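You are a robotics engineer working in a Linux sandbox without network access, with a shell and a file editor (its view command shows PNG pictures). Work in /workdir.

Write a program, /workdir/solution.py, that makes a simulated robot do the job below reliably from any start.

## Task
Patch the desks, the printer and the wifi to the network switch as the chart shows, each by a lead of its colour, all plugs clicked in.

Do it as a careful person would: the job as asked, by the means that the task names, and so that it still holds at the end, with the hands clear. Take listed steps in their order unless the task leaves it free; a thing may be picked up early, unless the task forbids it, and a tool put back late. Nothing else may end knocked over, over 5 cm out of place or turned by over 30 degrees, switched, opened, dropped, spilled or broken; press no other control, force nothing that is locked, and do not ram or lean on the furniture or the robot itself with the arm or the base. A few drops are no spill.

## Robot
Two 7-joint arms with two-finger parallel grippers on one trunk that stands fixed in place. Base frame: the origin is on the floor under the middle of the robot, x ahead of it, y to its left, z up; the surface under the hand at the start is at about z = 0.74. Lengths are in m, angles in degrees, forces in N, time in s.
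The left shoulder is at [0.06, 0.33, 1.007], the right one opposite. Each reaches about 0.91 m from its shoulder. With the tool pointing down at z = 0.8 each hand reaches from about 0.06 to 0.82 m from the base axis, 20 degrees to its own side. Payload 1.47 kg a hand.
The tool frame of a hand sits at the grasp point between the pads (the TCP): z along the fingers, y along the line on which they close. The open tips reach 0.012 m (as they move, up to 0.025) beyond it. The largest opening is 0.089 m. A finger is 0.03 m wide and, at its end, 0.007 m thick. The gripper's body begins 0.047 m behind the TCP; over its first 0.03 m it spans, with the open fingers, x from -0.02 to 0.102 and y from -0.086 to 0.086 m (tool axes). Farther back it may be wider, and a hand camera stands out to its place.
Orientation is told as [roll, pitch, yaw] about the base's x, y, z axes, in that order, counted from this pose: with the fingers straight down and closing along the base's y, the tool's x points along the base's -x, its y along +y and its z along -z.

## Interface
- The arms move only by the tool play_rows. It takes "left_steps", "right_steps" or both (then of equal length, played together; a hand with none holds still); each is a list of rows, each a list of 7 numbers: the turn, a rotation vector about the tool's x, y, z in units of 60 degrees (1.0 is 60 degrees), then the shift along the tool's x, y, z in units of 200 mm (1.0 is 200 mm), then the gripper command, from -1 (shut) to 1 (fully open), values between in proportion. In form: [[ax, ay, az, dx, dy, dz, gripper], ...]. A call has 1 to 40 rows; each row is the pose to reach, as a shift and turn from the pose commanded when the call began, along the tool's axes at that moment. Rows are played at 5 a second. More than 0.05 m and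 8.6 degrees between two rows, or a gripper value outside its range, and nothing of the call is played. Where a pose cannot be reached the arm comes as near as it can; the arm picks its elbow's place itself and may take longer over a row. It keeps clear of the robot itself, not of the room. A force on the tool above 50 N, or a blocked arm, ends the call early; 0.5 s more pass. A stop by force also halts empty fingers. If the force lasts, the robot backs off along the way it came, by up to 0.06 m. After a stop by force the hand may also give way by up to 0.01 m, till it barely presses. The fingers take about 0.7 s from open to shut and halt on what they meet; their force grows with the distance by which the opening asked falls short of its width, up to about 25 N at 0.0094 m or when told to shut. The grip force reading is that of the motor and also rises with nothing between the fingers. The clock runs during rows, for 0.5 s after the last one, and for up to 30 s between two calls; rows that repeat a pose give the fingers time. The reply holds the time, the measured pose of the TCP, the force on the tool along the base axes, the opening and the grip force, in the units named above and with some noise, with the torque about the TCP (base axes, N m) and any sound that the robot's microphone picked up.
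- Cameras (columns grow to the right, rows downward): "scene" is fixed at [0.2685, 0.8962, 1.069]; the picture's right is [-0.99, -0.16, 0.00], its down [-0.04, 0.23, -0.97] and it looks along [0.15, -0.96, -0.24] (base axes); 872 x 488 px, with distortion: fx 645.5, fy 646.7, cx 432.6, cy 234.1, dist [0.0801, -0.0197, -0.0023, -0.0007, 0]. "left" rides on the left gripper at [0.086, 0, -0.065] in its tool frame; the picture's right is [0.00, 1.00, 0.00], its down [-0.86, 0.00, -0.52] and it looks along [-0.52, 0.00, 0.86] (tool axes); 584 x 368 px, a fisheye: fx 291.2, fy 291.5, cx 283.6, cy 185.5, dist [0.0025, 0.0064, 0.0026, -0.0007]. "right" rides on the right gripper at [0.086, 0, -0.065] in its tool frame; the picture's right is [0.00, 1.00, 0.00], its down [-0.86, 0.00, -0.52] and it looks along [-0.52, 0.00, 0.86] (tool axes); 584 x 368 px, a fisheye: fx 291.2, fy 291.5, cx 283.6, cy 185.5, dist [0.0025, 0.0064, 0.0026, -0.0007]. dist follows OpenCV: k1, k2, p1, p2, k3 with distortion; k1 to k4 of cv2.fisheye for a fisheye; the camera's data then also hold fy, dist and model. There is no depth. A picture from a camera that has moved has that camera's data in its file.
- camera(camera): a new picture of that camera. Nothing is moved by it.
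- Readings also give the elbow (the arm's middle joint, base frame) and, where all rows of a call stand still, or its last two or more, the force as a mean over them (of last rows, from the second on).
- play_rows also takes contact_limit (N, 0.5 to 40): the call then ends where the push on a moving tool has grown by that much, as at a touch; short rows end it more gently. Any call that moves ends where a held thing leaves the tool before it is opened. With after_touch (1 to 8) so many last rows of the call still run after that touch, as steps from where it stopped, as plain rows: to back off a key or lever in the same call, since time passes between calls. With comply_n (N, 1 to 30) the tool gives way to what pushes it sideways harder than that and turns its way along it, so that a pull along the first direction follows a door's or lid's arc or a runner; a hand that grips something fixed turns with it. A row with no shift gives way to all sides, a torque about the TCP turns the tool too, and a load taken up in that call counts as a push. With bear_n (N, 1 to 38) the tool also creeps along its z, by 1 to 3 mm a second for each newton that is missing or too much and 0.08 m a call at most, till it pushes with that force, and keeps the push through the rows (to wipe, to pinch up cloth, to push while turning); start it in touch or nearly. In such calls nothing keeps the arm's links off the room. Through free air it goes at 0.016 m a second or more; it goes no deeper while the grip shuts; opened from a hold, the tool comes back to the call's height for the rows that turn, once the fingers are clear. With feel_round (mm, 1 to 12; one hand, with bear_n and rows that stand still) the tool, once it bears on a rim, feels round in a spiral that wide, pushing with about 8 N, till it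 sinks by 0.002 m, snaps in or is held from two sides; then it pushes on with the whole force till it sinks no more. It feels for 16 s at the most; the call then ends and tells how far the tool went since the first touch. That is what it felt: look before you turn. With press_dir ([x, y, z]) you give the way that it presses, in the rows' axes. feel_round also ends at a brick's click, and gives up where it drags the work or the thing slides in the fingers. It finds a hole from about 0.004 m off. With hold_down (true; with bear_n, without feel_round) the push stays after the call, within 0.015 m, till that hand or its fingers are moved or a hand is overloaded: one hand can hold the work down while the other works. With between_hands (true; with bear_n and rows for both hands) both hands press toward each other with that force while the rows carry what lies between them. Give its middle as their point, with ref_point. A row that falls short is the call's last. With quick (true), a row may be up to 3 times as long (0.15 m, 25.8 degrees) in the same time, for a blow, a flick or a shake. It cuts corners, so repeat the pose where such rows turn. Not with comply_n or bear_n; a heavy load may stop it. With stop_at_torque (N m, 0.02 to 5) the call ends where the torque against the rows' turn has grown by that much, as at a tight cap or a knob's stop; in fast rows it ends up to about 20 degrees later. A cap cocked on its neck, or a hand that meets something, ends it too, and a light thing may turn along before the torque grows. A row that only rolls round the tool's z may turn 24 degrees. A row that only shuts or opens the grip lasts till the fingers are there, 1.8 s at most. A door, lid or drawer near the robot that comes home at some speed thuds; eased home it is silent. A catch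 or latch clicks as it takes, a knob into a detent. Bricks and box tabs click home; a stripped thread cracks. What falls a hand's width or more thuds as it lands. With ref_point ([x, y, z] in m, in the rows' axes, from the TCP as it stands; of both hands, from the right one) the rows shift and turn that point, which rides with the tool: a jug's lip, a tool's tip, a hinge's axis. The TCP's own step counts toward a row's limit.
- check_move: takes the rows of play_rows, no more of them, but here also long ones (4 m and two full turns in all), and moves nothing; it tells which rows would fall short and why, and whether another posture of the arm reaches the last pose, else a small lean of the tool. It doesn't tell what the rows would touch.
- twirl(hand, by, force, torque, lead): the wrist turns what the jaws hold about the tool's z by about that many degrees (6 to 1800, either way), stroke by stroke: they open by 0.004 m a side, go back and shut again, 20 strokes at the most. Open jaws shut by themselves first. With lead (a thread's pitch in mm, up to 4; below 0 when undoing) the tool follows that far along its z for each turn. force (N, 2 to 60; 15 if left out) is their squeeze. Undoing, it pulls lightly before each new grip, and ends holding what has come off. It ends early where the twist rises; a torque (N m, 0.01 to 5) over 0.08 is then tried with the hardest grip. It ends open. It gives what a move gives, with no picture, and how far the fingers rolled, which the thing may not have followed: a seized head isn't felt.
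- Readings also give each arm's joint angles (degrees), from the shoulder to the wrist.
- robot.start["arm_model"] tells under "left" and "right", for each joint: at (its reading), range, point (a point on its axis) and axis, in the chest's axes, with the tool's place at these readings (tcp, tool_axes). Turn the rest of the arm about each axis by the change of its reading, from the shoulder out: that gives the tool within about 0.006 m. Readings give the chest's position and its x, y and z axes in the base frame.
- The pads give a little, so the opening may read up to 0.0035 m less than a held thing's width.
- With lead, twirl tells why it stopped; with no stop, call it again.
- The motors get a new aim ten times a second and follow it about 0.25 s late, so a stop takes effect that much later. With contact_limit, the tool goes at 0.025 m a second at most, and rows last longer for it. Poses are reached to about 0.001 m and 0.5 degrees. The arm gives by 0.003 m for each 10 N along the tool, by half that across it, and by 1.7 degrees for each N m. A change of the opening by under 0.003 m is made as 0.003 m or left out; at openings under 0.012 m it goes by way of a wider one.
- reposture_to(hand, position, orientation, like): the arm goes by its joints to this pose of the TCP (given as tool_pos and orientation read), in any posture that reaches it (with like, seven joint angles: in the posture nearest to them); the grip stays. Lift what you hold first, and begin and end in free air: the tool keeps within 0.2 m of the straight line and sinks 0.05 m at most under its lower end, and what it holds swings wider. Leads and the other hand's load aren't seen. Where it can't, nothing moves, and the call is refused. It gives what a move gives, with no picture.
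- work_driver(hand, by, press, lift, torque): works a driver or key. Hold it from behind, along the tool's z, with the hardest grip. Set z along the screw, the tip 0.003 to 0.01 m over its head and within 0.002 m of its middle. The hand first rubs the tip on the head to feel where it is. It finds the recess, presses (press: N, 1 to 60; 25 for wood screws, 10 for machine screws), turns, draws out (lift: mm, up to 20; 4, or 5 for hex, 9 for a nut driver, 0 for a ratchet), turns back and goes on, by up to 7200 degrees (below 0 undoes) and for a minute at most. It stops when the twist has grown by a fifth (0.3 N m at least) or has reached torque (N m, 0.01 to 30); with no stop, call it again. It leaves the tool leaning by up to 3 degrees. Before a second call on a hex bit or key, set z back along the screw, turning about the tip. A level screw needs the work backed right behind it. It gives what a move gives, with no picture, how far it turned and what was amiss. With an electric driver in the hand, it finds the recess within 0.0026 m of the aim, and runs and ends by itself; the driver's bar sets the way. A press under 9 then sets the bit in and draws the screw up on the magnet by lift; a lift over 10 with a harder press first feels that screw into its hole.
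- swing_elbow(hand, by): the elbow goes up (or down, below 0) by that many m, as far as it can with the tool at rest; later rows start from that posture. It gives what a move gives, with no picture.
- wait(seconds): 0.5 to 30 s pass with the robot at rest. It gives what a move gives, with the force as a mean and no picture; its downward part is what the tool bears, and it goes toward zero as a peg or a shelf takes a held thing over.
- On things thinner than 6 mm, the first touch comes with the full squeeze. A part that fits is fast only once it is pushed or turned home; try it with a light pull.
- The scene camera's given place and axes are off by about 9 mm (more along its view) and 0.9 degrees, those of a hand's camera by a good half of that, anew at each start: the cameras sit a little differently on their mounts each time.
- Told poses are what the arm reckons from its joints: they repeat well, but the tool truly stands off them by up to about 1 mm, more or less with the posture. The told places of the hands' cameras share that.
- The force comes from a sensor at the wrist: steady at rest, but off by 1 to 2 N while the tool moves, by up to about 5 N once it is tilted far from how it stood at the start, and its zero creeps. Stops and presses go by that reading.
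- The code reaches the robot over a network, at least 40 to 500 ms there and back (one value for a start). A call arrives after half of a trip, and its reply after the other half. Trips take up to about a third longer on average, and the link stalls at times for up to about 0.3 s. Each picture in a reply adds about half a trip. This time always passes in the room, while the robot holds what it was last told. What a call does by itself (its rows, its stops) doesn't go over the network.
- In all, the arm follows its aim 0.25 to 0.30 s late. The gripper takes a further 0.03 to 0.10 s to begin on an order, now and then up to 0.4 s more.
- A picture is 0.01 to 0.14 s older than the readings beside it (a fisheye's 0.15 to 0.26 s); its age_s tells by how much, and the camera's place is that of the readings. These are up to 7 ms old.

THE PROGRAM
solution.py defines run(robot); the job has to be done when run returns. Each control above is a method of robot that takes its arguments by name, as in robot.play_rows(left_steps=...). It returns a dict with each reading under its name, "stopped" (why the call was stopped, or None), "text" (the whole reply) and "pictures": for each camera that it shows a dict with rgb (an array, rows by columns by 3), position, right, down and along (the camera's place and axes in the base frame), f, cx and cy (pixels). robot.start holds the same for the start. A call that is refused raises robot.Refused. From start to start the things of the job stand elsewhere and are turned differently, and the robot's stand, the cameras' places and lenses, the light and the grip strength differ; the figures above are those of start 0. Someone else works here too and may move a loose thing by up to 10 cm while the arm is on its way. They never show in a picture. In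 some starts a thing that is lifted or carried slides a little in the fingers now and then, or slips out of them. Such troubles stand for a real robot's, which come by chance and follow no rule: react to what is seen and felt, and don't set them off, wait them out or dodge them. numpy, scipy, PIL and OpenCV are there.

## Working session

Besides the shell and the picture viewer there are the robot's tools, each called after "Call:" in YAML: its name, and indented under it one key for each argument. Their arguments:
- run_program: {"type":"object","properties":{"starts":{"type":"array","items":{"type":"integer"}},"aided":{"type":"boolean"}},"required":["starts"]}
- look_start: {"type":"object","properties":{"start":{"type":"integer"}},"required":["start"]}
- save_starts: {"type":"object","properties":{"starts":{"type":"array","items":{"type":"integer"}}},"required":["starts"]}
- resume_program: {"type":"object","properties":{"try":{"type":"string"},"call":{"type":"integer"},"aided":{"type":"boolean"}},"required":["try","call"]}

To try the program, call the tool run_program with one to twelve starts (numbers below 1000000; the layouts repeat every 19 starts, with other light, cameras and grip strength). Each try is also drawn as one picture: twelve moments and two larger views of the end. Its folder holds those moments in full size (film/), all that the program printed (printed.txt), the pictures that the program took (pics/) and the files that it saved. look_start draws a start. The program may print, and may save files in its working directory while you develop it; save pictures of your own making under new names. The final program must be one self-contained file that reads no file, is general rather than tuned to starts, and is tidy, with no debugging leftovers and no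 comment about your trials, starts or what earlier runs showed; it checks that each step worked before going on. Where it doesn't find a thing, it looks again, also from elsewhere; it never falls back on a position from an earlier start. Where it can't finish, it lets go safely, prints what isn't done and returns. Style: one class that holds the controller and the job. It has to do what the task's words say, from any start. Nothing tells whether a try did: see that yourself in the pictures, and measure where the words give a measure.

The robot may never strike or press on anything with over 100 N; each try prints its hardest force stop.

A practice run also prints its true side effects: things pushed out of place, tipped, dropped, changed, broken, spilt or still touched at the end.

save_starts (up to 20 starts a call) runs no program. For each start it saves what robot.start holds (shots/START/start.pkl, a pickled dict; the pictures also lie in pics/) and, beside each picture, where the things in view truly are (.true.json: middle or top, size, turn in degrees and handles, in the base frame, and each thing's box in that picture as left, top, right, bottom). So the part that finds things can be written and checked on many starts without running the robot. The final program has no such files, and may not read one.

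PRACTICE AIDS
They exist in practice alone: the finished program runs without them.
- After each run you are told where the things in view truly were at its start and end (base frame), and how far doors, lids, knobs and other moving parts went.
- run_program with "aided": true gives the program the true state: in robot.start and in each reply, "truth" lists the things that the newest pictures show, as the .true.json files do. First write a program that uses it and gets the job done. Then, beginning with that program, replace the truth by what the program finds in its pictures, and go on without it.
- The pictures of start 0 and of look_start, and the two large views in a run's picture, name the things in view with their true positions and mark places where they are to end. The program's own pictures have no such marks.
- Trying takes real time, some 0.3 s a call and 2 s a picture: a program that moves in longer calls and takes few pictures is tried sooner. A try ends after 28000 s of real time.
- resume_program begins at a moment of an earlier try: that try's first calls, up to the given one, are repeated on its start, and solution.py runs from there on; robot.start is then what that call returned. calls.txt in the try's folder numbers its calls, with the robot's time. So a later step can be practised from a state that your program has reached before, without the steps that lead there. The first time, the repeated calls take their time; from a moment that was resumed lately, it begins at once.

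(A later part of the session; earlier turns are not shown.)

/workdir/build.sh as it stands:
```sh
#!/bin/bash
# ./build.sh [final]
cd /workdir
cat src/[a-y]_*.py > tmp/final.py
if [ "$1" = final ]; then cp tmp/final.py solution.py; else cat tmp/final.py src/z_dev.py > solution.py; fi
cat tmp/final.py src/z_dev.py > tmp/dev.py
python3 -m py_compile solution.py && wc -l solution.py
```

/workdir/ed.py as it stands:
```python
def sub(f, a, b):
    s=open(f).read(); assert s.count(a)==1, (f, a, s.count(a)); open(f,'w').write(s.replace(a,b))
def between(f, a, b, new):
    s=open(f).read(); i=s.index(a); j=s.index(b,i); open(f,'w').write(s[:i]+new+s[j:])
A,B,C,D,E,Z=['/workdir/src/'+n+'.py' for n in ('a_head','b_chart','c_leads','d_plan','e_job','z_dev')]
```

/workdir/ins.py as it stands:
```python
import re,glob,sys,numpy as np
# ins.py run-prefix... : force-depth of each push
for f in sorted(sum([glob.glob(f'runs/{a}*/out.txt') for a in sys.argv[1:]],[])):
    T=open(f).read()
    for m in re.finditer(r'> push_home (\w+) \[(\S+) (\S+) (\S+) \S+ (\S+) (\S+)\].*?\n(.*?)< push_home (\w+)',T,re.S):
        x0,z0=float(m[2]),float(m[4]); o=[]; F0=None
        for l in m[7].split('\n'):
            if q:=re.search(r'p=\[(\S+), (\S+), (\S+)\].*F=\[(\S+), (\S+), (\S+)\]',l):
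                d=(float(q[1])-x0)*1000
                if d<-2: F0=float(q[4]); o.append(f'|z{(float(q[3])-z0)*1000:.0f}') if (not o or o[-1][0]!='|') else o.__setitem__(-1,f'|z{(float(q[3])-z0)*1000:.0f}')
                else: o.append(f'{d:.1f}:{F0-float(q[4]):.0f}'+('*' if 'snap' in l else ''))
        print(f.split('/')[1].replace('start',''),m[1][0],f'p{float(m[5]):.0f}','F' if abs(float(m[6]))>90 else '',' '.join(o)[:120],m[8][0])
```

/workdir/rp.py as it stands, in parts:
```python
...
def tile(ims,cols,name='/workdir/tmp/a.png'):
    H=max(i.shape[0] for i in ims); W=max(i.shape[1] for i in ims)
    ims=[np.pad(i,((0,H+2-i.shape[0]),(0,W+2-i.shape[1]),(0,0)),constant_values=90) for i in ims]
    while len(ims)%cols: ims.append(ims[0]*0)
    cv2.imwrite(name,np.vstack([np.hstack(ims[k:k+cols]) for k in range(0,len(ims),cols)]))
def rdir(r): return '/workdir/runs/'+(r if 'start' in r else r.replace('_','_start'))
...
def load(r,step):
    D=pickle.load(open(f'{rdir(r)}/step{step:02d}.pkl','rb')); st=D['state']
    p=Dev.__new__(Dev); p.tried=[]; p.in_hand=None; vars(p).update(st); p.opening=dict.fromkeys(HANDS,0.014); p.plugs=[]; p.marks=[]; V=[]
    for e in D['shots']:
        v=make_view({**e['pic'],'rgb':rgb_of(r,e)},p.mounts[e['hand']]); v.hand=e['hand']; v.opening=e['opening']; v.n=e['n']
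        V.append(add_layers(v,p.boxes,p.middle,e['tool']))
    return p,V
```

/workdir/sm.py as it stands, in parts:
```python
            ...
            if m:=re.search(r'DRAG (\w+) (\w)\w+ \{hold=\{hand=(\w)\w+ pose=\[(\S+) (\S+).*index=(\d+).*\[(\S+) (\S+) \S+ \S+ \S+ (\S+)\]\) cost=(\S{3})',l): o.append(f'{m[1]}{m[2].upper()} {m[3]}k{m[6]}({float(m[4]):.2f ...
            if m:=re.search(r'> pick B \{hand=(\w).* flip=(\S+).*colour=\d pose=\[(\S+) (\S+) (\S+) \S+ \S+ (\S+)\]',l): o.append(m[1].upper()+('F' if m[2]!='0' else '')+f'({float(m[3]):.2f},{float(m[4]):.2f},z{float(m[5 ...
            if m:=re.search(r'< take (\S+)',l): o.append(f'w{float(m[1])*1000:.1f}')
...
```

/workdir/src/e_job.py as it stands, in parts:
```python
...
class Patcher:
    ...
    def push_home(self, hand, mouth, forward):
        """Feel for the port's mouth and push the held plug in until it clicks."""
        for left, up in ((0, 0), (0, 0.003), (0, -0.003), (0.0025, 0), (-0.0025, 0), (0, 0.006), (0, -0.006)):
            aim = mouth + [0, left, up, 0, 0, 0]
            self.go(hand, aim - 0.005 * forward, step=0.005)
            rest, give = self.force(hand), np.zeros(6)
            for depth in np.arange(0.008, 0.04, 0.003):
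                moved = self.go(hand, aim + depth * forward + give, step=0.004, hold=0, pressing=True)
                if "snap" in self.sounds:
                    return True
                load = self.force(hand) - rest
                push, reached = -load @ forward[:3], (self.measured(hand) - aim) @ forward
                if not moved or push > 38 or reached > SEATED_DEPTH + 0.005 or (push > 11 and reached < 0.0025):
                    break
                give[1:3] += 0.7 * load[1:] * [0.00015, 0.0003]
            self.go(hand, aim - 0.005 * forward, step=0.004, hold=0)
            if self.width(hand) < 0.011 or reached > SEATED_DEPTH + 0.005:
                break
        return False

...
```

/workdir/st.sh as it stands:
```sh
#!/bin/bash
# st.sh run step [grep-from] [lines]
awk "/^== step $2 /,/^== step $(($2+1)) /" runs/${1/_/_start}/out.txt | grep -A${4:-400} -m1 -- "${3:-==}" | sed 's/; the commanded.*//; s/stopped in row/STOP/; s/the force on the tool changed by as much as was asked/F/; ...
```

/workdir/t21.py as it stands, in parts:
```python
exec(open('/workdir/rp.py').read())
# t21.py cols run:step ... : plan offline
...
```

View /workdir/tmp/a.png

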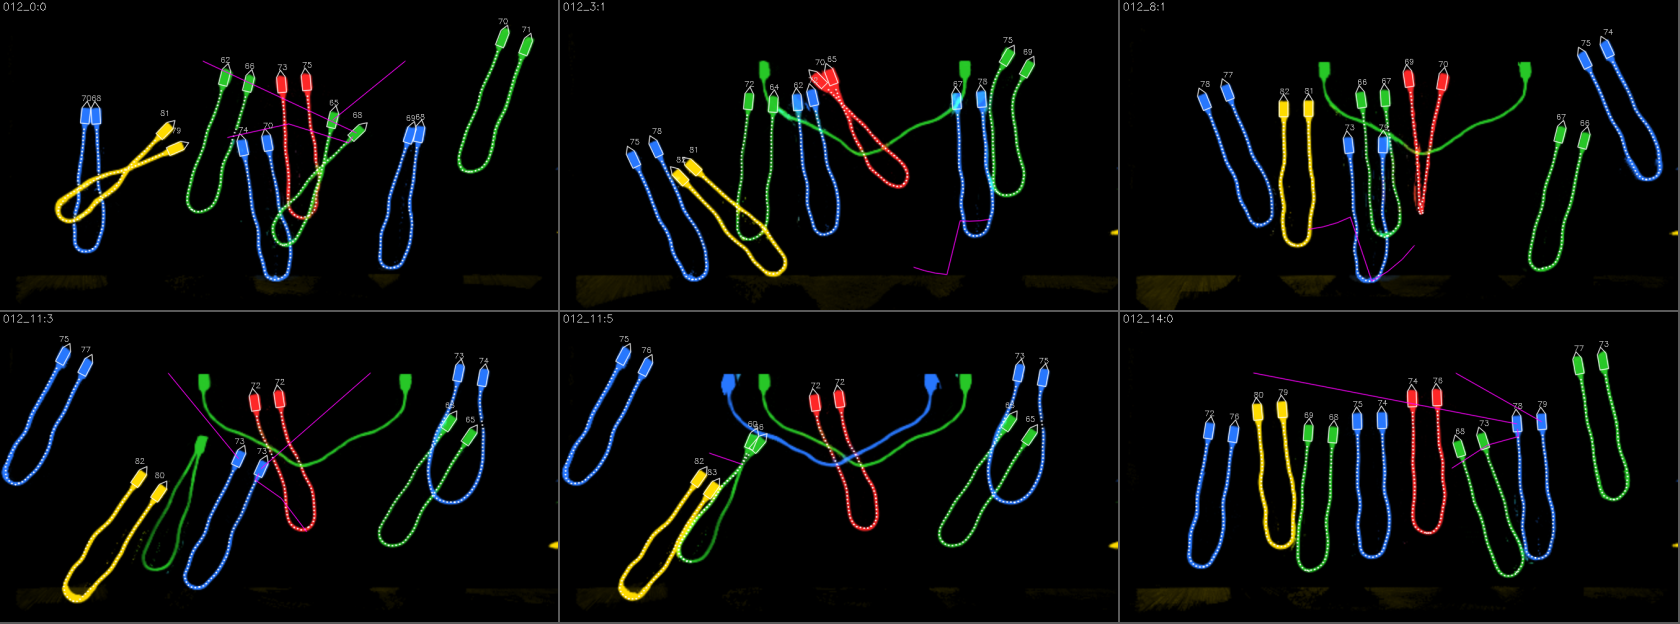

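```bash
cd /workdir && python3 - <<'EOF'
exec(open('/workdir/ed.py').read())
sub(E,'((0, 0), (0, 0.003), (0, -0.003), (0.0025, 0), (-0.0025, 0), (0, 0.006), (0, -0.006))','((0, 0.0005), (0, 0.0035), (0, 0.0065), (0, -0.0025), (0.0025, 0.002), (-0.0025, 0.002), (0, -0.0055))')
sub(E,'(push > 11 and reached < 0.0025)','(push > 11 and reached < 0.0055)')
EOF
./build.sh; echo 7 > limit.txt
```

```text
1470 solution.py
```

Call:
run_program:
  starts: [0,3,5,8,11,14]
  aided: true

```text
start 0: the program ran to its end; ended at 747 s after 406 calls; force stops 0; side effects: none; picture: runs/015_start0/film.png
truly, at the start (base frame, m): blue patch lead middle [0.292, 0.064, 0.743]; blue plug middle [0.411, 0.107, 0.746], turned -79.0 degrees; blue plug middle [0.419, 0.068, 0.746], turned -79.0 degrees; blue patch lead middle [0.31, -0.146, 0.743]; blue plug middle [0.432, -0.162, 0.746], turned -107.0 degrees; blue plug middle [0.434, -0.178, 0.746], turned -100.0 degrees; blue patch lead middle [0.338, 0.355, 0.743]; blue plug middle [0.463, 0.361, 0.746], turned -94.0 degrees; blue plug middle [0.463, 0.343, 0.746], turned -88.0 degrees; green patch lead middle [0.34, 0.0, 0.748]; green plug middle [0.457, -0.039, 0.747], turned 77.0 degrees; green plug middle [0.435, -0.078, 0.746], turned 45.0 degrees; green patch lead middle [0.399, 0.152, 0.743]; green plug middle [0.524, 0.135, 0.746], turned -104.0 degrees; green plug middle [0.514, 0.096, 0.746], turned -104.0 degrees; green patch lead middle [0.463, -0.289, 0.743]
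truly, at the end (base frame, m): blue patch lead middle [0.449, 0.064, 0.764]; blue plug middle [0.537, 0.227, 0.78], turned -89.0 degrees; blue plug middle [0.538, -0.098, 0.78], turned -92.0 degrees; blue patch lead middle [0.31, -0.146, 0.743]; blue plug middle [0.432, -0.162, 0.746], turned -107.0 degrees; blue plug middle [0.434, -0.178, 0.746], turned -100.0 degrees; blue patch lead middle [0.338, 0.355, 0.743]; blue plug middle [0.463, 0.361, 0.746], turned -94.0 degrees; blue plug middle [0.463, 0.343, 0.746], turned -88.0 degrees; green patch lead middle [0.451, 0.008, 0.764]; green plug middle [0.538, -0.155, 0.78], turned 89.0 degrees; green plug middle [0.538, 0.17, 0.78], turned 92.0 degrees; green patch lead middle [0.425, 0.039, 0.764]; green plug middle [0.538, 0.143, 0.78], turned -90.0 degrees; green plug middle [0.538, -0.071, 0.78], turned -90.0 degrees; green patch lead middle [0.463, -0.289, 0.743]
END steps=7 seated=6 t=745.8 real=1213 cpu=64

start 3: the program ran to its end; ended at 704 s after 446 calls; force stops 1, the hardest at 51 N; side effects: none; picture: runs/015_start3/film.png
truly, at the start (base frame, m): blue patch lead middle [0.462, 0.081, 0.743]; blue plug middle [0.585, 0.116, 0.746], turned -83.0 degrees; blue plug middle [0.589, 0.077, 0.746], turned -80.0 degrees; blue patch lead middle [0.463, -0.17, 0.743]; blue plug middle [0.587, -0.141, 0.746], turned -86.0 degrees; blue plug middle [0.59, -0.181, 0.746], turned -86.0 degrees; blue patch lead middle [0.387, 0.311, 0.743]; blue plug middle [0.493, 0.382, 0.746], turned -65.0 degrees; blue plug middle [0.51, 0.345, 0.746], turned -65.0 degrees; green patch lead middle [0.442, -0.04, 0.744]; green plug middle [0.562, -0.061, 0.746], turned -110.0 degrees;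 green plug middle [0.56, -0.098, 0.746], turned -110.0 degrees; green patch lead middle [0.459, 0.185, 0.743]; green plug middle [0.586, 0.195, 0.746], turned -95.0 degrees; green plug middle [0.582, 0.155, 0.746], turned -93.0 degrees; green patch lead middle [0.528, -0.219, 0.743]
truly, at the end (base frame, m): blue patch lead middle [0.55, 0.12, 0.761]; blue plug middle [0.637, 0.282, 0.78], turned -87.0 degrees; blue plug middle [0.638, -0.042, 0.78], turned -92.0 degrees; blue patch lead middle [0.559, 0.058, 0.767]; blue plug middle [0.638, 0.227, 0.78], turned -88.0 degrees; blue plug middle [0.638, -0.098, 0.78], turned -90.0 degrees; blue patch lead middle [0.388, 0.317, 0.743]; blue plug middle [0.493, 0.382, 0.746], turned -66.0 degrees; blue plug middle [0.513, 0.349, 0.746], turned -68.0 degrees; green patch lead middle [0.551, 0.006, 0.762]; green plug middle [0.638, 0.171, 0.78], turned -88.0 degrees; green plug middle [0.638, -0.154, 0.78], turned -91.0 degrees; green patch lead middle [0.472, 0.237, 0.743]; green plug middle [0.586, 0.196, 0.746], turned -118.0 degrees; green plug middle [0.588, 0.178, 0.746], turned -116.0 degrees; green patch lead middle [0.528, -0.22, 0.743]
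END steps=7 seated=6 t=703.5 real=1361 cpu=62

start 5: the program ran to its end; ended at 787 s after 468 calls; force stops 0; side effects: none; picture: runs/015_start5/film.png
truly, at the start (base frame, m): blue patch lead middle [0.444, 0.12, 0.744]; blue plug middle [0.566, 0.164, 0.746], turned -79.0 degrees; blue plug middle [0.568, 0.125, 0.746], turned -78.0 degrees; blue patch lead middle [0.447, -0.102, 0.743]; blue plug middle [0.572, -0.078, 0.746], turned -88.0 degrees; blue plug middle [0.573, -0.118, 0.746], turned -88.0 degrees; blue patch lead middle [0.394, 0.454, 0.743]; blue plug middle [0.507, 0.397, 0.746], turned -125.0 degrees; blue plug middle [0.484, 0.364, 0.746], turned -126.0 degrees; green patch lead middle [0.458, -0.006, 0.743]; green plug middle [0.584, 0.007, 0.746], turned -94.0 degrees; green plug middle [0.582, -0.033, 0.746], turned -94.0 degrees; green patch lead middle [0.442, 0.235, 0.743]; green plug middle [0.569, 0.242, 0.746], turned -96.0 degrees; green plug middle [0.565, 0.202, 0.746], turned -96.0 degrees; green patch lead middle [0.503, -0.204, 0.743]
truly, at the end (base frame, m): blue patch lead middle [0.445, 0.102, 0.748]; blue plug middle [0.506, -0.01, 0.748], turned -154.0 degrees; blue plug middle [0.491, -0.012, 0.746], turned -152.0 degrees; blue patch lead middle [0.552, 0.17, 0.762]; blue plug middle [0.638, 0.333, 0.78], turned -89.0 degrees; blue plug middle [0.638, 0.008, 0.78], turned -91.0 degrees; blue patch lead middle [0.394, 0.454, 0.743]; blue plug middle [0.507, 0.397, 0.746], turned -125.0 degrees; blue plug middle [0.484, 0.364, 0.746], turned -126.0 degrees; green patch lead middle [0.549, 0.059, 0.762]; green plug middle [0.638, 0.221, 0.78], turned -89.0 degrees; green plug middle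 [0.638, -0.104, 0.779], turned -93.0 degrees; green patch lead middle [0.451, 0.264, 0.743]; green plug middle [0.573, 0.242, 0.746], turned -111.0 degrees; green plug middle [0.567, 0.206, 0.746], turned -112.0 degrees; green patch lead middle [0.503, -0.204, 0.743]
END steps=7 seated=6 t=787.0 real=1470 cpu=63

start 8: the program ran to its end; ended at 669 s after 403 calls; force stops 1, the hardest at 56 N; side effects: none; picture: runs/015_start8/film.png
truly, at the start (base frame, m): blue patch lead middle [0.291, 0.147, 0.743]; blue plug middle [0.415, 0.181, 0.746], turned -83.0 degrees; blue plug middle [0.416, 0.126, 0.746], turned -90.0 degrees; blue patch lead middle [0.449, -0.272, 0.743]; blue plug middle [0.553, -0.199, 0.746], turned -64.0 degrees; blue plug middle [0.57, -0.235, 0.746], turned -64.0 degrees; blue patch lead middle [0.377, 0.349, 0.743]; blue plug middle [0.486, 0.414, 0.746], turned -68.0 degrees; blue plug middle [0.501, 0.377, 0.746], turned -68.0 degrees; green patch lead middle [0.311, 0.017, 0.747]; green plug middle [0.435, -0.017, 0.747], turned -114.0 degrees; green plug middle [0.414, -0.056, 0.747], turned -116.0 degrees; green patch lead middle [0.365, 0.128, 0.744]; green plug middle [0.488, 0.161, 0.746], turned -81.0 degrees; green plug middle [0.491, 0.122, 0.746], turned -85.0 degrees; green patch lead middle [0.307, -0.151, 0.743]
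truly, at the end (base frame, m): blue patch lead middle [0.286, 0.148, 0.743]; blue plug middle [0.411, 0.184, 0.746], turned -84.0 degrees; blue plug middle [0.412, 0.125, 0.746], turned -88.0 degrees; blue patch lead middle [0.449, -0.272, 0.743]; blue plug middle [0.553, -0.199, 0.746], turned -64.0 degrees; blue plug middle [0.57, -0.235, 0.746], turned -64.0 degrees; blue patch lead middle [0.377, 0.349, 0.743]; blue plug middle [0.486, 0.414, 0.746], turned -68.0 degrees; blue plug middle [0.501, 0.377, 0.746], turned -68.0 degrees; green patch lead middle [0.449, 0.059, 0.761]; green plug middle [0.538, 0.221, 0.78], turned -88.0 degrees; green plug middle [0.538, -0.104, 0.779], turned -92.0 degrees; green patch lead middle [0.366, 0.127, 0.744]; green plug middle [0.489, 0.161, 0.746], turned -83.0 degrees; green plug middle [0.492, 0.122, 0.746], turned -83.0 degrees; green patch lead middle [0.261, -0.223, 0.743]
END steps=7 seated=6 t=668.9 real=1236 cpu=63

start 11: the program ran to its end; ended at 825 s after 500 calls; force stops 0; side effects: none; picture: runs/015_start11/film.png
truly, at the start (base frame, m): blue patch lead middle [0.292, 0.146, 0.743]; blue plug middle [0.414, 0.113, 0.746], turned -114.0 degrees; blue plug middle [0.397, 0.076, 0.746], turned -114.0 degrees; blue patch lead middle [0.427, -0.24, 0.745]; blue plug middle [0.552, -0.242, 0.746], turned -101.0 degrees; blue plug middle [0.544, -0.281, 0.746], turned -101.0 degrees; blue patch lead middle [0.458, 0.434, 0.743]; blue plug middle [0.578, 0.395, 0.746], turned -117.0 degrees; blue plug middle [0.561, 0.36, 0.746], turned -117.0 degrees; green patch lead middle [0.303, -0.081, 0.743]; green plug middle [0.43, -0.062, 0.746], turned -88.0 degrees; green plug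 middle [0.428, -0.102, 0.746], turned -92.0 degrees; green patch lead middle [0.316, 0.211, 0.743]; green plug middle [0.443, 0.198, 0.746], turned -105.0 degrees; green plug middle [0.432, 0.159, 0.746], turned -105.0 degrees; green patch lead middle [0.356, -0.175, 0.743]
truly, at the end (base frame, m): blue patch lead middle [0.451, 0.064, 0.764]; blue plug middle [0.538, 0.227, 0.78], turned -89.0 degrees; blue plug middle [0.538, -0.098, 0.78], turned -91.0 degrees; blue patch lead middle [0.427, -0.24, 0.745]; blue plug middle [0.552, -0.242, 0.746], turned -101.0 degrees; blue plug middle [0.544, -0.281, 0.746], turned -101.0 degrees; blue patch lead middle [0.458, 0.434, 0.743]; blue plug middle [0.578, 0.395, 0.746], turned -117.0 degrees; blue plug middle [0.561, 0.36, 0.746], turned -117.0 degrees; green patch lead middle [0.425, 0.036, 0.762]; green plug middle [0.538, 0.143, 0.78], turned -89.0 degrees; green plug middle [0.538, -0.07, 0.78], turned -91.0 degrees; green patch lead middle [0.45, 0.008, 0.761]; green plug middle [0.538, 0.171, 0.78], turned -88.0 degrees; green plug middle [0.538, -0.154, 0.779], turned -92.0 degrees; green patch lead middle [0.356, -0.175, 0.743]
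END steps=7 seated=10 t=824.6 real=1345 cpu=65

start 14: the program ran to its end; ended at 788 s after 430 calls; force stops 0; side effects: none; picture: runs/015_start14/film.png
truly, at the start (base frame, m): blue patch lead middle [0.348, 0.092, 0.743]; blue plug middle [0.473, 0.116, 0.746], turned -88.0 degrees; blue plug middle [0.474, 0.076, 0.746], turned -88.0 degrees; blue patch lead middle [0.346, -0.171, 0.743]; blue plug middle [0.469, -0.141, 0.746], turned -85.0 degrees; blue plug middle [0.473, -0.181, 0.746], turned -85.0 degrees; blue patch lead middle [0.332, 0.354, 0.743]; blue plug middle [0.458, 0.355, 0.746], turned -98.0 degrees; blue plug middle [0.453, 0.315, 0.746], turned -98.0 degrees; green patch lead middle [0.316, -0.105, 0.743]; green plug middle [0.429, -0.048, 0.746], turned -72.0 degrees; green plug middle [0.442, -0.086, 0.746], turned -72.0 degrees; green patch lead middle [0.328, 0.184, 0.743]; green plug middle [0.455, 0.194, 0.746], turned -95.0 degrees; green plug middle [0.451, 0.154, 0.746], turned -95.0 degrees; green patch lead middle [0.443, -0.283, 0.743]
truly, at the end (base frame, m): blue patch lead middle [0.247, -0.006, 0.743]; blue plug middle [0.316, 0.098, 0.746], turned -47.0 degrees; blue plug middle [0.365, 0.056, 0.746], turned -53.0 degrees; blue patch lead middle [0.451, 0.065, 0.762]; blue plug middle [0.538, 0.227, 0.78], turned -89.0 degrees; blue plug middle [0.538, -0.098, 0.78], turned -92.0 degrees; blue patch lead middle [0.332, 0.354, 0.743]; blue plug middle [0.458, 0.355, 0.746], turned -98.0 degrees; blue plug middle [0.453, 0.315, 0.746], turned -98.0 degrees; green patch lead middle [0.449, 0.008, 0.762]; green plug middle [0.537, 0.171, 0.78], turned -88.0 degrees; green plug middle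 [0.538, -0.155, 0.779], turned -91.0 degrees; green patch lead middle [0.328, 0.187, 0.743]; green plug middle [0.455, 0.194, 0.746], turned -95.0 degrees; green plug middle [0.451, 0.154, 0.746], turned -96.0 degrees; green patch lead middle [0.443, -0.283, 0.743]
END steps=7 seated=6 t=787.4 real=1261 cpu=62
```

```bash
cd /workdir; python3 sm.py 015_0 015_3 015_5 015_8 015_11 015_14 | sed 's/if s.step >= .*limit. END/END/'
```

```text
##### 015_0
0 s0 PATCHG4 L(0.43,-0.08,z6,h-46) w14.4 fp(0.45,-0.03,h-30) R(0.45,-0.03,z6,h-30) w14.4 ok ok
1 s2 drawB lk43(0.23,0.03)>(0.24,-0.08,227)c2.2 w4.3
2 s2 PATCHB2 R(0.36,0.07,z7,h44) w14.4 fp(0.30,0.10,h60) L(0.30,0.10,z8,h60) w14.4 ok ok
3 s4 drawG lk27(0.33,0.15)>(0.25,-0.00,43)c1.6 w4.3
4 s4 drawG rk27(0.25,-0.01)>(0.25,-0.07,62)c1.8 w4.3
5 s4 PATCHG5 R(0.36,0.08,z6,h54) w14.4 fp(0.31,0.11,h66) L(0.31,0.11,z6,h66) w14.8 ok ok
6 s6 drawR rk29(0.32,-0.01)>(0.24,-0.19,14)c2.1 w4.3
7 s6     END steps=7 seated=6 t=745.8 real=1213 cpu=64
##### 015_3
0 s0 PATCHB0 L(0.58,0.12,z6,h5) w14.4 fp(0.58,0.08,h0) R(0.58,0.08,z6,h0) w14.4 ok ok
1 s2 PATCHG4 L(0.56,-0.06,z7,h-19) w14.4 fp(0.54,-0.09,h-24) R(0.54,-0.09,z8,h-24) w14.8 ok STOP[ in row 1 (right hand): the force on the tool passed its limit at 51 N] NOpush_home NOinsert LAY_ASIDE
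2 s3 PATCHG4 R(0.39,0.02,z8,h-77) w14.4 ok
3 s4 drawB rk43(0.39,-0.15)>(0.35,0.00,-206)c1.0 w4.6
4 s4 PATCHB2 L(0.52,-0.09,z6,h-26) w14.4 fp(0.50,-0.11,h-31) R(0.50,-0.11,z7,h-31) w14.4 ok ok
5 s6 drawR rk45(0.47,-0.00)>(0.38,-0.21,-152)c2.4 w4.2
6 s6 drawR rk35(0.35,-0.19)>(0.30,-0.17,-116)c1.2 w4.6
7 s6     END steps=7 seated=6 t=703.5 real=1361 cpu=62
##### 015_5
0 s0 PATCHB0 R(0.57,-0.12,z7,h2) w14.8 fp(0.57,-0.08,h7) L(0.57,-0.08,z6,h7) w14.4 ok ok
1 s2 drawG rk43(0.39,0.02)>(0.34,-0.07,-154)c0.9 w4.3
2 s2 PATCHG4 R(0.53,-0.05,z7,h22) w14.4 fp(0.51,-0.01,h25) L(0.51,-0.01,z6,h25) w14.4 ok ok
3 s4 drawR lk43(0.39,0.05)>(0.35,-0.18,202)c1.5 w4.3
4 s4 PATCHR7 L(0.52,-0.10,z6,h34) w14.4 fp(0.47,-0.07,h50) RF(0.47,-0.07,z7,h50) w14.4 ok NOpush_home NOinsert LAY_ASIDE
5 s5 PATCHR7 R(0.39,0.04,z7,h-89) w14.4 NOpush_home NOinsert LAY_ASIDE
6 s5 PATCHR7 R(0.43,0.02,z7,h-63) w14.8 ok
7 s6     END steps=7 seated=6 t=787.0 real=1470 cpu=63
##### 015_8
0 s0 PATCHG4 L(0.43,-0.02,z6,h-25) w14.4 SHORT fp(0.41,-0.05,h-27) R(0.41,-0.05,z7,h-27) w14.4 ok STOP[ in row 1 (right hand): the force on the tool passed its limit at 56 N] ok
1 s2 drawR lk37(0.32,0.07)>(0.23,-0.17,211)c1.1 w4.3
2 s2 shiftR rk3(0.36,-0.07)>(0.33,-0.03,51)c0.1 w4.3
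3 s2 PATCHR7 R(0.40,-0.06,z7,h32) w14.4 fp(0.35,-0.01,h57) L(0.35,-0.01,z6,h57) w14.8 ok ok
4 s4 drawY lk45(0.29,0.24)>(0.25,0.13,201)c1.9 w4.3
5 s4 drawY lk27(0.23,0.17)>(0.24,0.10,41)c4.1 w4.0
6 s4 PATCHY6 R(0.38,0.20,z8,h49) w14.4 fp(0.36,0.23,h48) L(0.36,0.23,z7,h48) w14.4 ok snag ok
7 s6     END steps=7 seated=6 t=668.9 real=1236 cpu=63
##### 015_11
0 s0 PATCHG4 R(0.43,0.16,z6,h-15) w14.3 fp(0.44,0.20,h-12) L(0.44,0.20,z6,h-12) w14.8 ok ok
1 s2 PATCHB2 L(0.41,0.11,z6,h-25) w14.3 fp(0.39,0.08,h-25) R(0.39,0.08,z6,h-25) w14.8 ok ok
2 s4 drawG rk45(0.24,-0.06)>(0.26,0.07,-225)c1.2 w4.5
3 s4 PATCHG5 L(0.39,-0.06,z6,h-41) w14.3 fp(0.36,-0.08,h-49) R(0.36,-0.08,z7,h-49) w14.8 ok snag ok
4 s6 drawR rk27(0.33,-0.01)>(0.23,-0.19,14)c2.4 w4.5 SHORT SHORT SHORT SHORT
5 s6 PATCHR7 L(0.39,-0.09,z8,h34) w14.3 fp(0.40,-0.11,h32) R(0.40,-0.11,z6,h32) w14.3 ok ok
6 s8 PATCHY6 LF(0.38,0.28,z8,h-35) w14.3 fp(0.36,0.24,h-42) R(0.36,0.24,z7,h-42) w14.3 ok ok
7 s10     END steps=7 seated=10 t=824.6 real=1345 cpu=65
##### 015_14
0 s0 PATCHB2 L(0.47,-0.14,z6,h4) w14.8 fp(0.47,-0.18,h-1) R(0.47,-0.18,z6,h-1) w14.4 ok ok
1 s2 PATCHG4 L(0.43,-0.05,z8,h16) w14.4 SLIP LAY_ASIDE
2 s2 PATCHG4 L(0.42,-0.05,z7,h16) w14.8 fp(0.44,-0.09,h12) R(0.44,-0.09,z6,h12) w14.8 ok ok
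3 s4 drawR lk43(0.33,-0.02)>(0.24,-0.20,199)c1.5 w4.3
4 s4 PATCHR7 L(0.39,-0.09,z7,h26) w14.4 fp(0.39,-0.11,h21) R(0.39,-0.11,z6,h21) w14.4 ok NOpush_home NOinsert LAY_ASIDE
5 s5 SLIP THUD PATCHR7 R(0.34,-0.08,z8,h-56) w14.4 ok
6 s6 drawB lk41(0.27,0.12)>(0.21,-0.07,207)c2.5 w4.3
7 s6     END steps=7 seated=6 t=787.4 real=1261 cpu=62
```

```bash
cd /workdir; python3 ins.py 015 | grep -v "^[^|]*|[^|]*\* T$"; python3 ins.py 015 | grep -c "^[^|]*|[^|]*\* T$"; grep -B7 -A3 "passed its limit" runs/015_start8/out.txt | sed 's/ J=\[[^]]*\] ez=[0-9.]*//' | cut -c1-200; grep -h -m1 "could not\|out of reach" runs/015_start8/out.txt runs/015_start11/out.txt | cut -c1-420
```

```text
015_0 r p-0  |z0 4.4:8 4.6:14 |z3 5.3:5 6.7:8 7.2:13 7.9:18 9.3:20 10.0:24 12.4:22 12.8:27 14.7:29* T
015_11 l p-0  |z0 4.3:9 4.7:12 |z4 4.8:6 7.3:8 7.4:13 8.1:18 8.8:22 9.0:26 10.9:27 14.7:23* T
015_11 r p-0  |z-0 4.1:8 6.7:8 8.2:12 8.4:16 8.8:20 10.1:24 10.3:28 11.7:31 12.2:35 14.8:33 15.2:37 |z3 6.0:7 7.4:8 8.2:13 8.4:18 8.7: T
015_11 l p1 F |z0 -0.1:15 |z4 6.2:5 7.8:8 8.9:10 12.8:9* T
015_14 r p-0  |z1 3.7:8 3.8:14 |z3 2.2:13 |z7 2.3:12 |z-3 2.8:12 |z2 2.1:12 |z2 3.9:7 4.0:11 4.3:17 |z-5 2.3:10 2.3:17 |z-5 F
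015_14 r p-8  |z1 5.2:7 5.5:12 |z3 5.4:5 7.4:8 8.1:13 9.0:17 9.5:20 9.8:24 11.1:27 13.8:28 13.9:32 15.6:34* T
015_3 r p12  |z1 2.0:12 |z4 2.3:14 |z6 4.8:10 5.8:13 6.1:16 7.1:21 7.4:26 7.9:32 9.4:33 14.0:32 14.1:40 |z-2 7.4:3 7.6:8 7.8:14 8.1:2 F
015_5 r p-8 F |z1 4.3:8 4.6:13 |z3 4.1:9 4.3:13 3.0:-18 |z7 3.1:12 |z2 -1.7:20 |z3 -1.5:18 |z-5 -1.7:18 |z-5 F
015_5 r p-0  |z0 3.3:12 |z3 3.8:7 4.0:13 |z6 1.8:13 |z-3 1.5:16 |z2 1.8:12 |z3 1.8:13 |z-5 0.3:16 |z-6 F
015_5 r p-0  |z1 4.2:11 |z4 4.6:7 5.9:11 7.4:14 8.1:19 8.3:25 8.8:29 9.4:33 10.8:35 11.4:39 8.8:-30 |z8 4.5:6 6.6:8 6.8:15 7.9:19 9.9 T
015_8 r p-0  |z1 4.0:11 |z4 6.2:4 7.7:8 8.3:12 9.2:16 10.5:21 11.8:23 12.7:27 13.1:32 14.0:35 15.6:35* T
33
      #90 t=135.0 r n=1 cl=None p=[0.5166, -0.1045, 0.7967] o=[-0.2, -11.2, 0.0] F=[-13.1, -2.9, 2.8] w=0.0144
      #91 t=135.8 r n=1 cl=None p=[0.5182, -0.1046, 0.7964] o=[-0.3, -11.0, 0.1] F=[-16.0, -3.7, 3.5] w=0.0144
      #92 t=136.7 r n=1 cl=None p=[0.5184, -0.1047, 0.7965] o=[-0.3, -10.7, 0.2] F=[-20.2, -3.8, 4.8] w=0.0144
      #93 t=137.6 r n=1 cl=None p=[0.5187, -0.1047, 0.7967] o=[-0.4, -10.3, 0.3] F=[-25.0, -4.1, 5.8] w=0.0144
      #94 t=138.4 r n=1 cl=None p=[0.5189, -0.1048, 0.7968] o=[-0.5, -9.9, 0.3] F=[-29.2, -3.9, 5.9] w=0.0144
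      #95 t=139.3 r n=1 cl=None p=[0.5198, -0.1047, 0.7967] o=[-0.5, -9.5, 0.4] F=[-32.4, -3.3, 5.7] w=0.0148
      #96 t=140.2 r n=1 cl=None p=[0.5218, -0.1048, 0.7966] o=[-0.5, -9.3, 0.5] F=[-32.0, -2.8, 2.6] w=0.0148
      #97 t=141.4 r n=1 cl=None p=[0.5304, -0.1052, 0.7972] o=[-0.3, -9.6, 0.2] F=[-0.5, 0.0, -0.8] w=0.0144 heard: snap stopped in row 1 (right hand): the force on the tool passed its limit at 56 N (
  < push_home True
      #98 t=142.3 r n=1 cl=None p=[0.5304, -0.1052, 0.7971] o=[-0.3, -9.7, 0.2] F=[-1.0, -0.3, -0.2] w=0.0144
      #99 t=143.3 r n=1 cl=None p=[0.5304, -0.1051, 0.7973] o=[-0.3, -9.7, 0.2] F=[-0.4, -0.1, 0.1] w=0.0203
      #49 t=69.5 l n=4 cl=4 p=[0.4249, 0.0773, 0.8205] o=[-10.2, 0.1, -12.6] F=[0.5, -0.1, -0.3] w=0.0144 J=[-143, -7, 175, 136, 18, 35, -176] ez=1.29 left hand out of reach, approached as far as the arm can: row 3 (row 3: joint 3, 7 at its end (1 is at the shoulder); short by 0.016 m and 5.0 degrees
      #312 t=525.1 r n=2 cl=4 p=[0.2808, -0.2344, 0.8006] o=[-0.3, 0.1, 34.9] F=[0.8, 0.0, 0.3] w=0.0039 J=[-96, 67, 106, 168, -70, 71, -143] ez=1.13 right hand out of reach, approached as far as the arm can: row 1 (row 1: the arm would meet the robot's body; short by 0.012 m and 3.0 degrees)
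```

```bash
cd /workdir && cat > ih.py <<'EOF'
exec(open('/workdir/rp.py').read())
# ih.py cols run:step ... in-hand crops (grip, pre)
ims=[]
for a in sys.argv[2:]:
    r,k=a.split(':'); D=pickle.load(open(f'{rdir(r)}/step{int(k):02d}.pkl','rb'))
    for e in sorted([e for e in D['shots'] if 'tag' in e],key=lambda e:e['hand']):
        im=cv2.imdecode(e['png'],1)[:,:,::-1]; c=im[95:275,224:344]
        c=cv2.resize(c,None,fx=2,fy=2,interpolation=cv2.INTER_CUBIC)
        cv2.putText(c,f"{a} {e['hand'][0]} {e['tag']}",(2,14),0,0.5,(255,0,255),1); ims.append(c)
tile(ims,int(sys.argv[1]))
EOF
python3 ih.py 8 015_3:1 015_5:4 015_14:4 015_8:0
```

```text
(no output)
```

View /workdir/tmp/a.png

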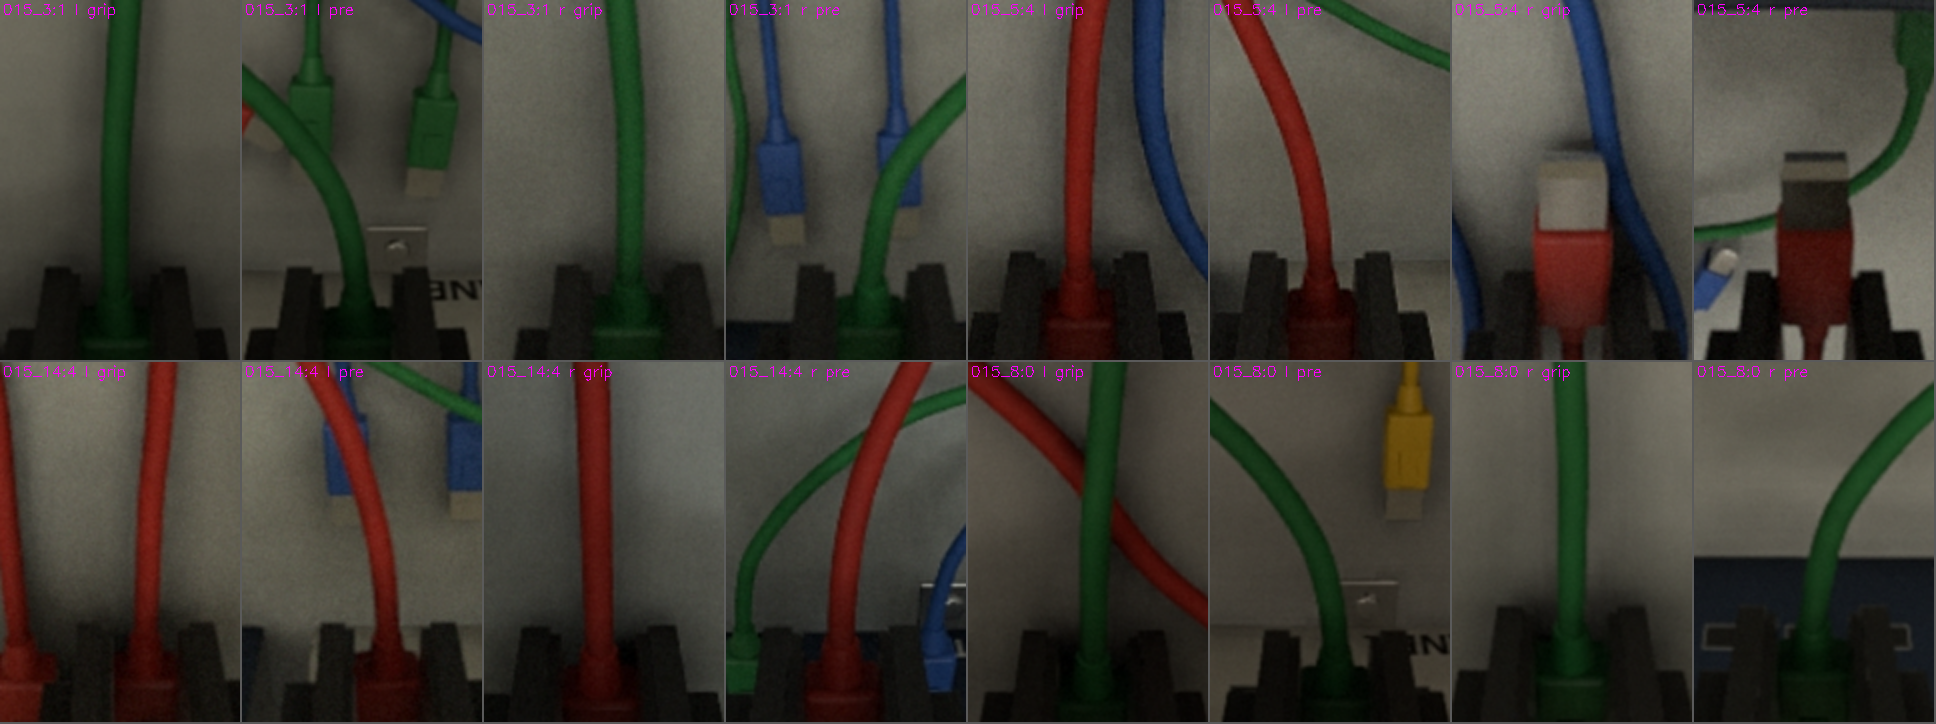

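```bash
cd /workdir && sed -i 's/c=im\[95:275,224:344\]/c=np.uint8(255*(im[(150 if e["grasp"]["flip"] else 215):,:][:115,244:324]\/255.)**0.6)/; s/fx=2,fy=2/fx=3,fy=3/' ih.py && python3 ih.py 8 015_3:1 015_5:4 015_14:4 015_8:0 && for a in "015_3 1" "015_5 4" "015_14 4" "015_8 0"; do ./st.sh $a | grep "push_home [lr]\|< find_partner\|> pick" | sed 's/.*colour/colour/' | cut -c1-110; done
```

```text
colour=1 pose=[0.5593 -0.0583 0.7468 0.0 -4.2 -18.9] score=0.6576}
colour=1 pose=[0.5398 -0.0898 0.7477 0.0 -10.8 -23.6] score=0.8276})
colour=1 pose=[0.5398 -0.0898 0.7477 0.0 -10.8 -23.6] score=0.8276}
> push_home left [0.6125 0.1716 0.7995 0.0 -0.0 -0.0] [1.0000 -0.0002 0.0000 0.0 0.0 0.0] 
> push_home right [0.6178 -0.1543 0.8017 0.0 12.4 0.0] [1.0000 0.0007 0.0000 0.0 0.0 0.0] 
colour=3 pose=[0.5159 -0.1009 0.7465 0.0 -0.3 34.3] score=0.7897}
colour=3 pose=[0.4714 -0.0658 0.7472 0.0 -3.0 50.4] score=0.7637})
colour=3 pose=[0.4714 -0.0658 0.7472 0.0 -3.0 50.4] score=0.7637}
> push_home left [0.6129 0.1366 0.8001 0.0 -0.0 -0.0] [1.0000 -0.0002 0.0000 0.0 0.0 0.0] 
> push_home right [0.6125 -0.0766 0.8045 0.0 -7.5 -179.9] [1.0000 0.0013 0.0000 0.0 0.0 0.0] 
colour=3 pose=[0.3900 -0.0852 0.7469 0.0 -3.1 25.6] score=0.7886}
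colour=3 pose=[0.3879 -0.1086 0.7463 0.0 -2.9 20.8] score=0.8843})
colour=3 pose=[0.3879 -0.1086 0.7463 0.0 -2.9 20.8] score=0.8843}
> push_home left [0.5121 0.0875 0.8029 0.0 -0.5 0.1] [1.0000 0.0016 0.0000 0.0 0.0 0.0] 
> push_home right [0.5125 -0.1267 0.8003 0.0 -0.0 -0.0] [1.0000 -0.0003 0.0000 0.0 0.0 0.0] 
colour=1 pose=[0.4321 -0.0154 0.7463 0.0 3.1 -25.4] score=0.6674}
colour=1 pose=[0.4116 -0.0548 0.7466 0.0 4.9 -27.0] score=0.7765})
colour=1 pose=[0.4116 -0.0548 0.7466 0.0 4.9 -27.0] score=0.7765}
> push_home left [0.5142 0.2218 0.8008 0.0 -0.0 -0.1] [1.0000 -0.0014 0.0000 0.0 0.0 0.0] 
> push_home right [0.5096 -0.1043 0.7978 0.0 -12.0 -0.1] [1.0000 -0.0010 0.0000 0.0 0.0 0.0] 
```

View /workdir/tmp/a.png

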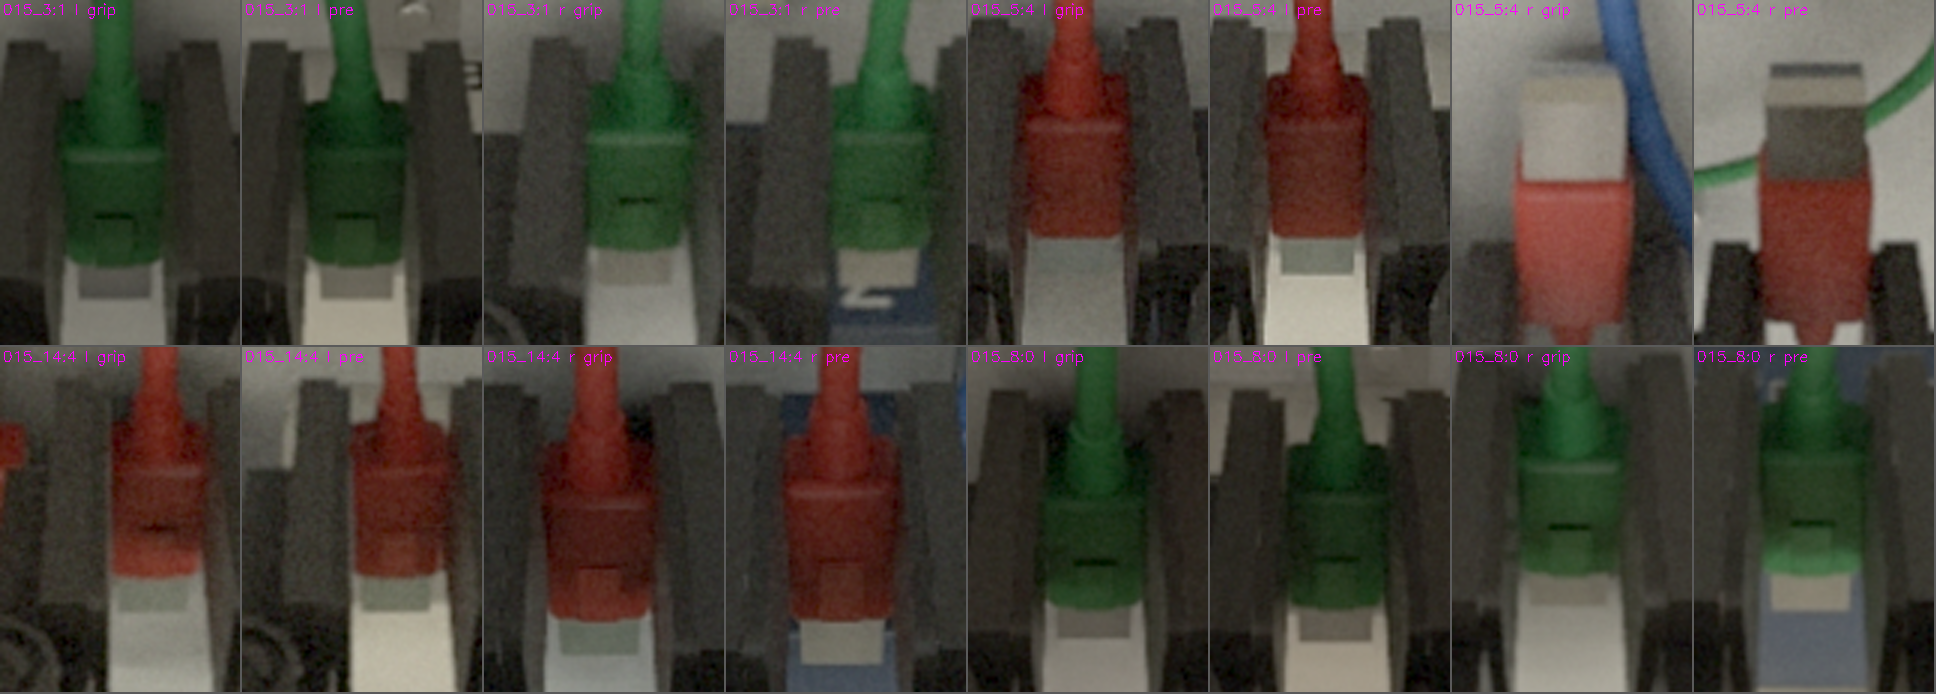

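```bash
cd /workdir && cat > ih2.py <<'EOF'
exec(open('/workdir/rp.py').read())
first=True
for f in sorted(sum([glob.glob(f'runs/{a}*/step*.pkl') for a in sys.argv[1:]],[])):
    D=pickle.load(open(f,'rb'))
    for e in D['shots']:
        if e.get('tag')!='pre' or not e['truth']: continue
        T=e['truth']
        if first: print(type(T), str(T)[:600]); first=False
        break
    if not first: break
EOF
python3 ih2.py 015
```

```text
<class 'list'> [{'name': 'blue patch lead', 'centre': [0.292, 0.065, 0.743], 'corners': [[0.199, 0.065, 0.742], [0.205, 0.036, 0.742], [0.398, 0.064, 0.746], [0.39, 0.103, 0.746]], 'top_z': 0.746}, {'name': 'blue plug', 'centre': [0.411, 0.107, 0.746], 'size': [0.014, 0.012, 0.047], 'yaw': -79.0, 'tilt': 90, 'foot_top_z': [0.74, 0.752]}, {'name': 'blue plug', 'centre': [0.419, 0.068, 0.746], 'size': [0.014, 0.012, 0.047], 'yaw': -79.0, 'tilt': 90, 'foot_top_z': [0.74, 0.752]}, {'name': 'blue patch lead', 'centre': [0.31, -0.146, 0.743], 'corners': [[0.22, -0.146, 0.742], [0.413, -0.175, 0.746], [0.411, -0.15
```

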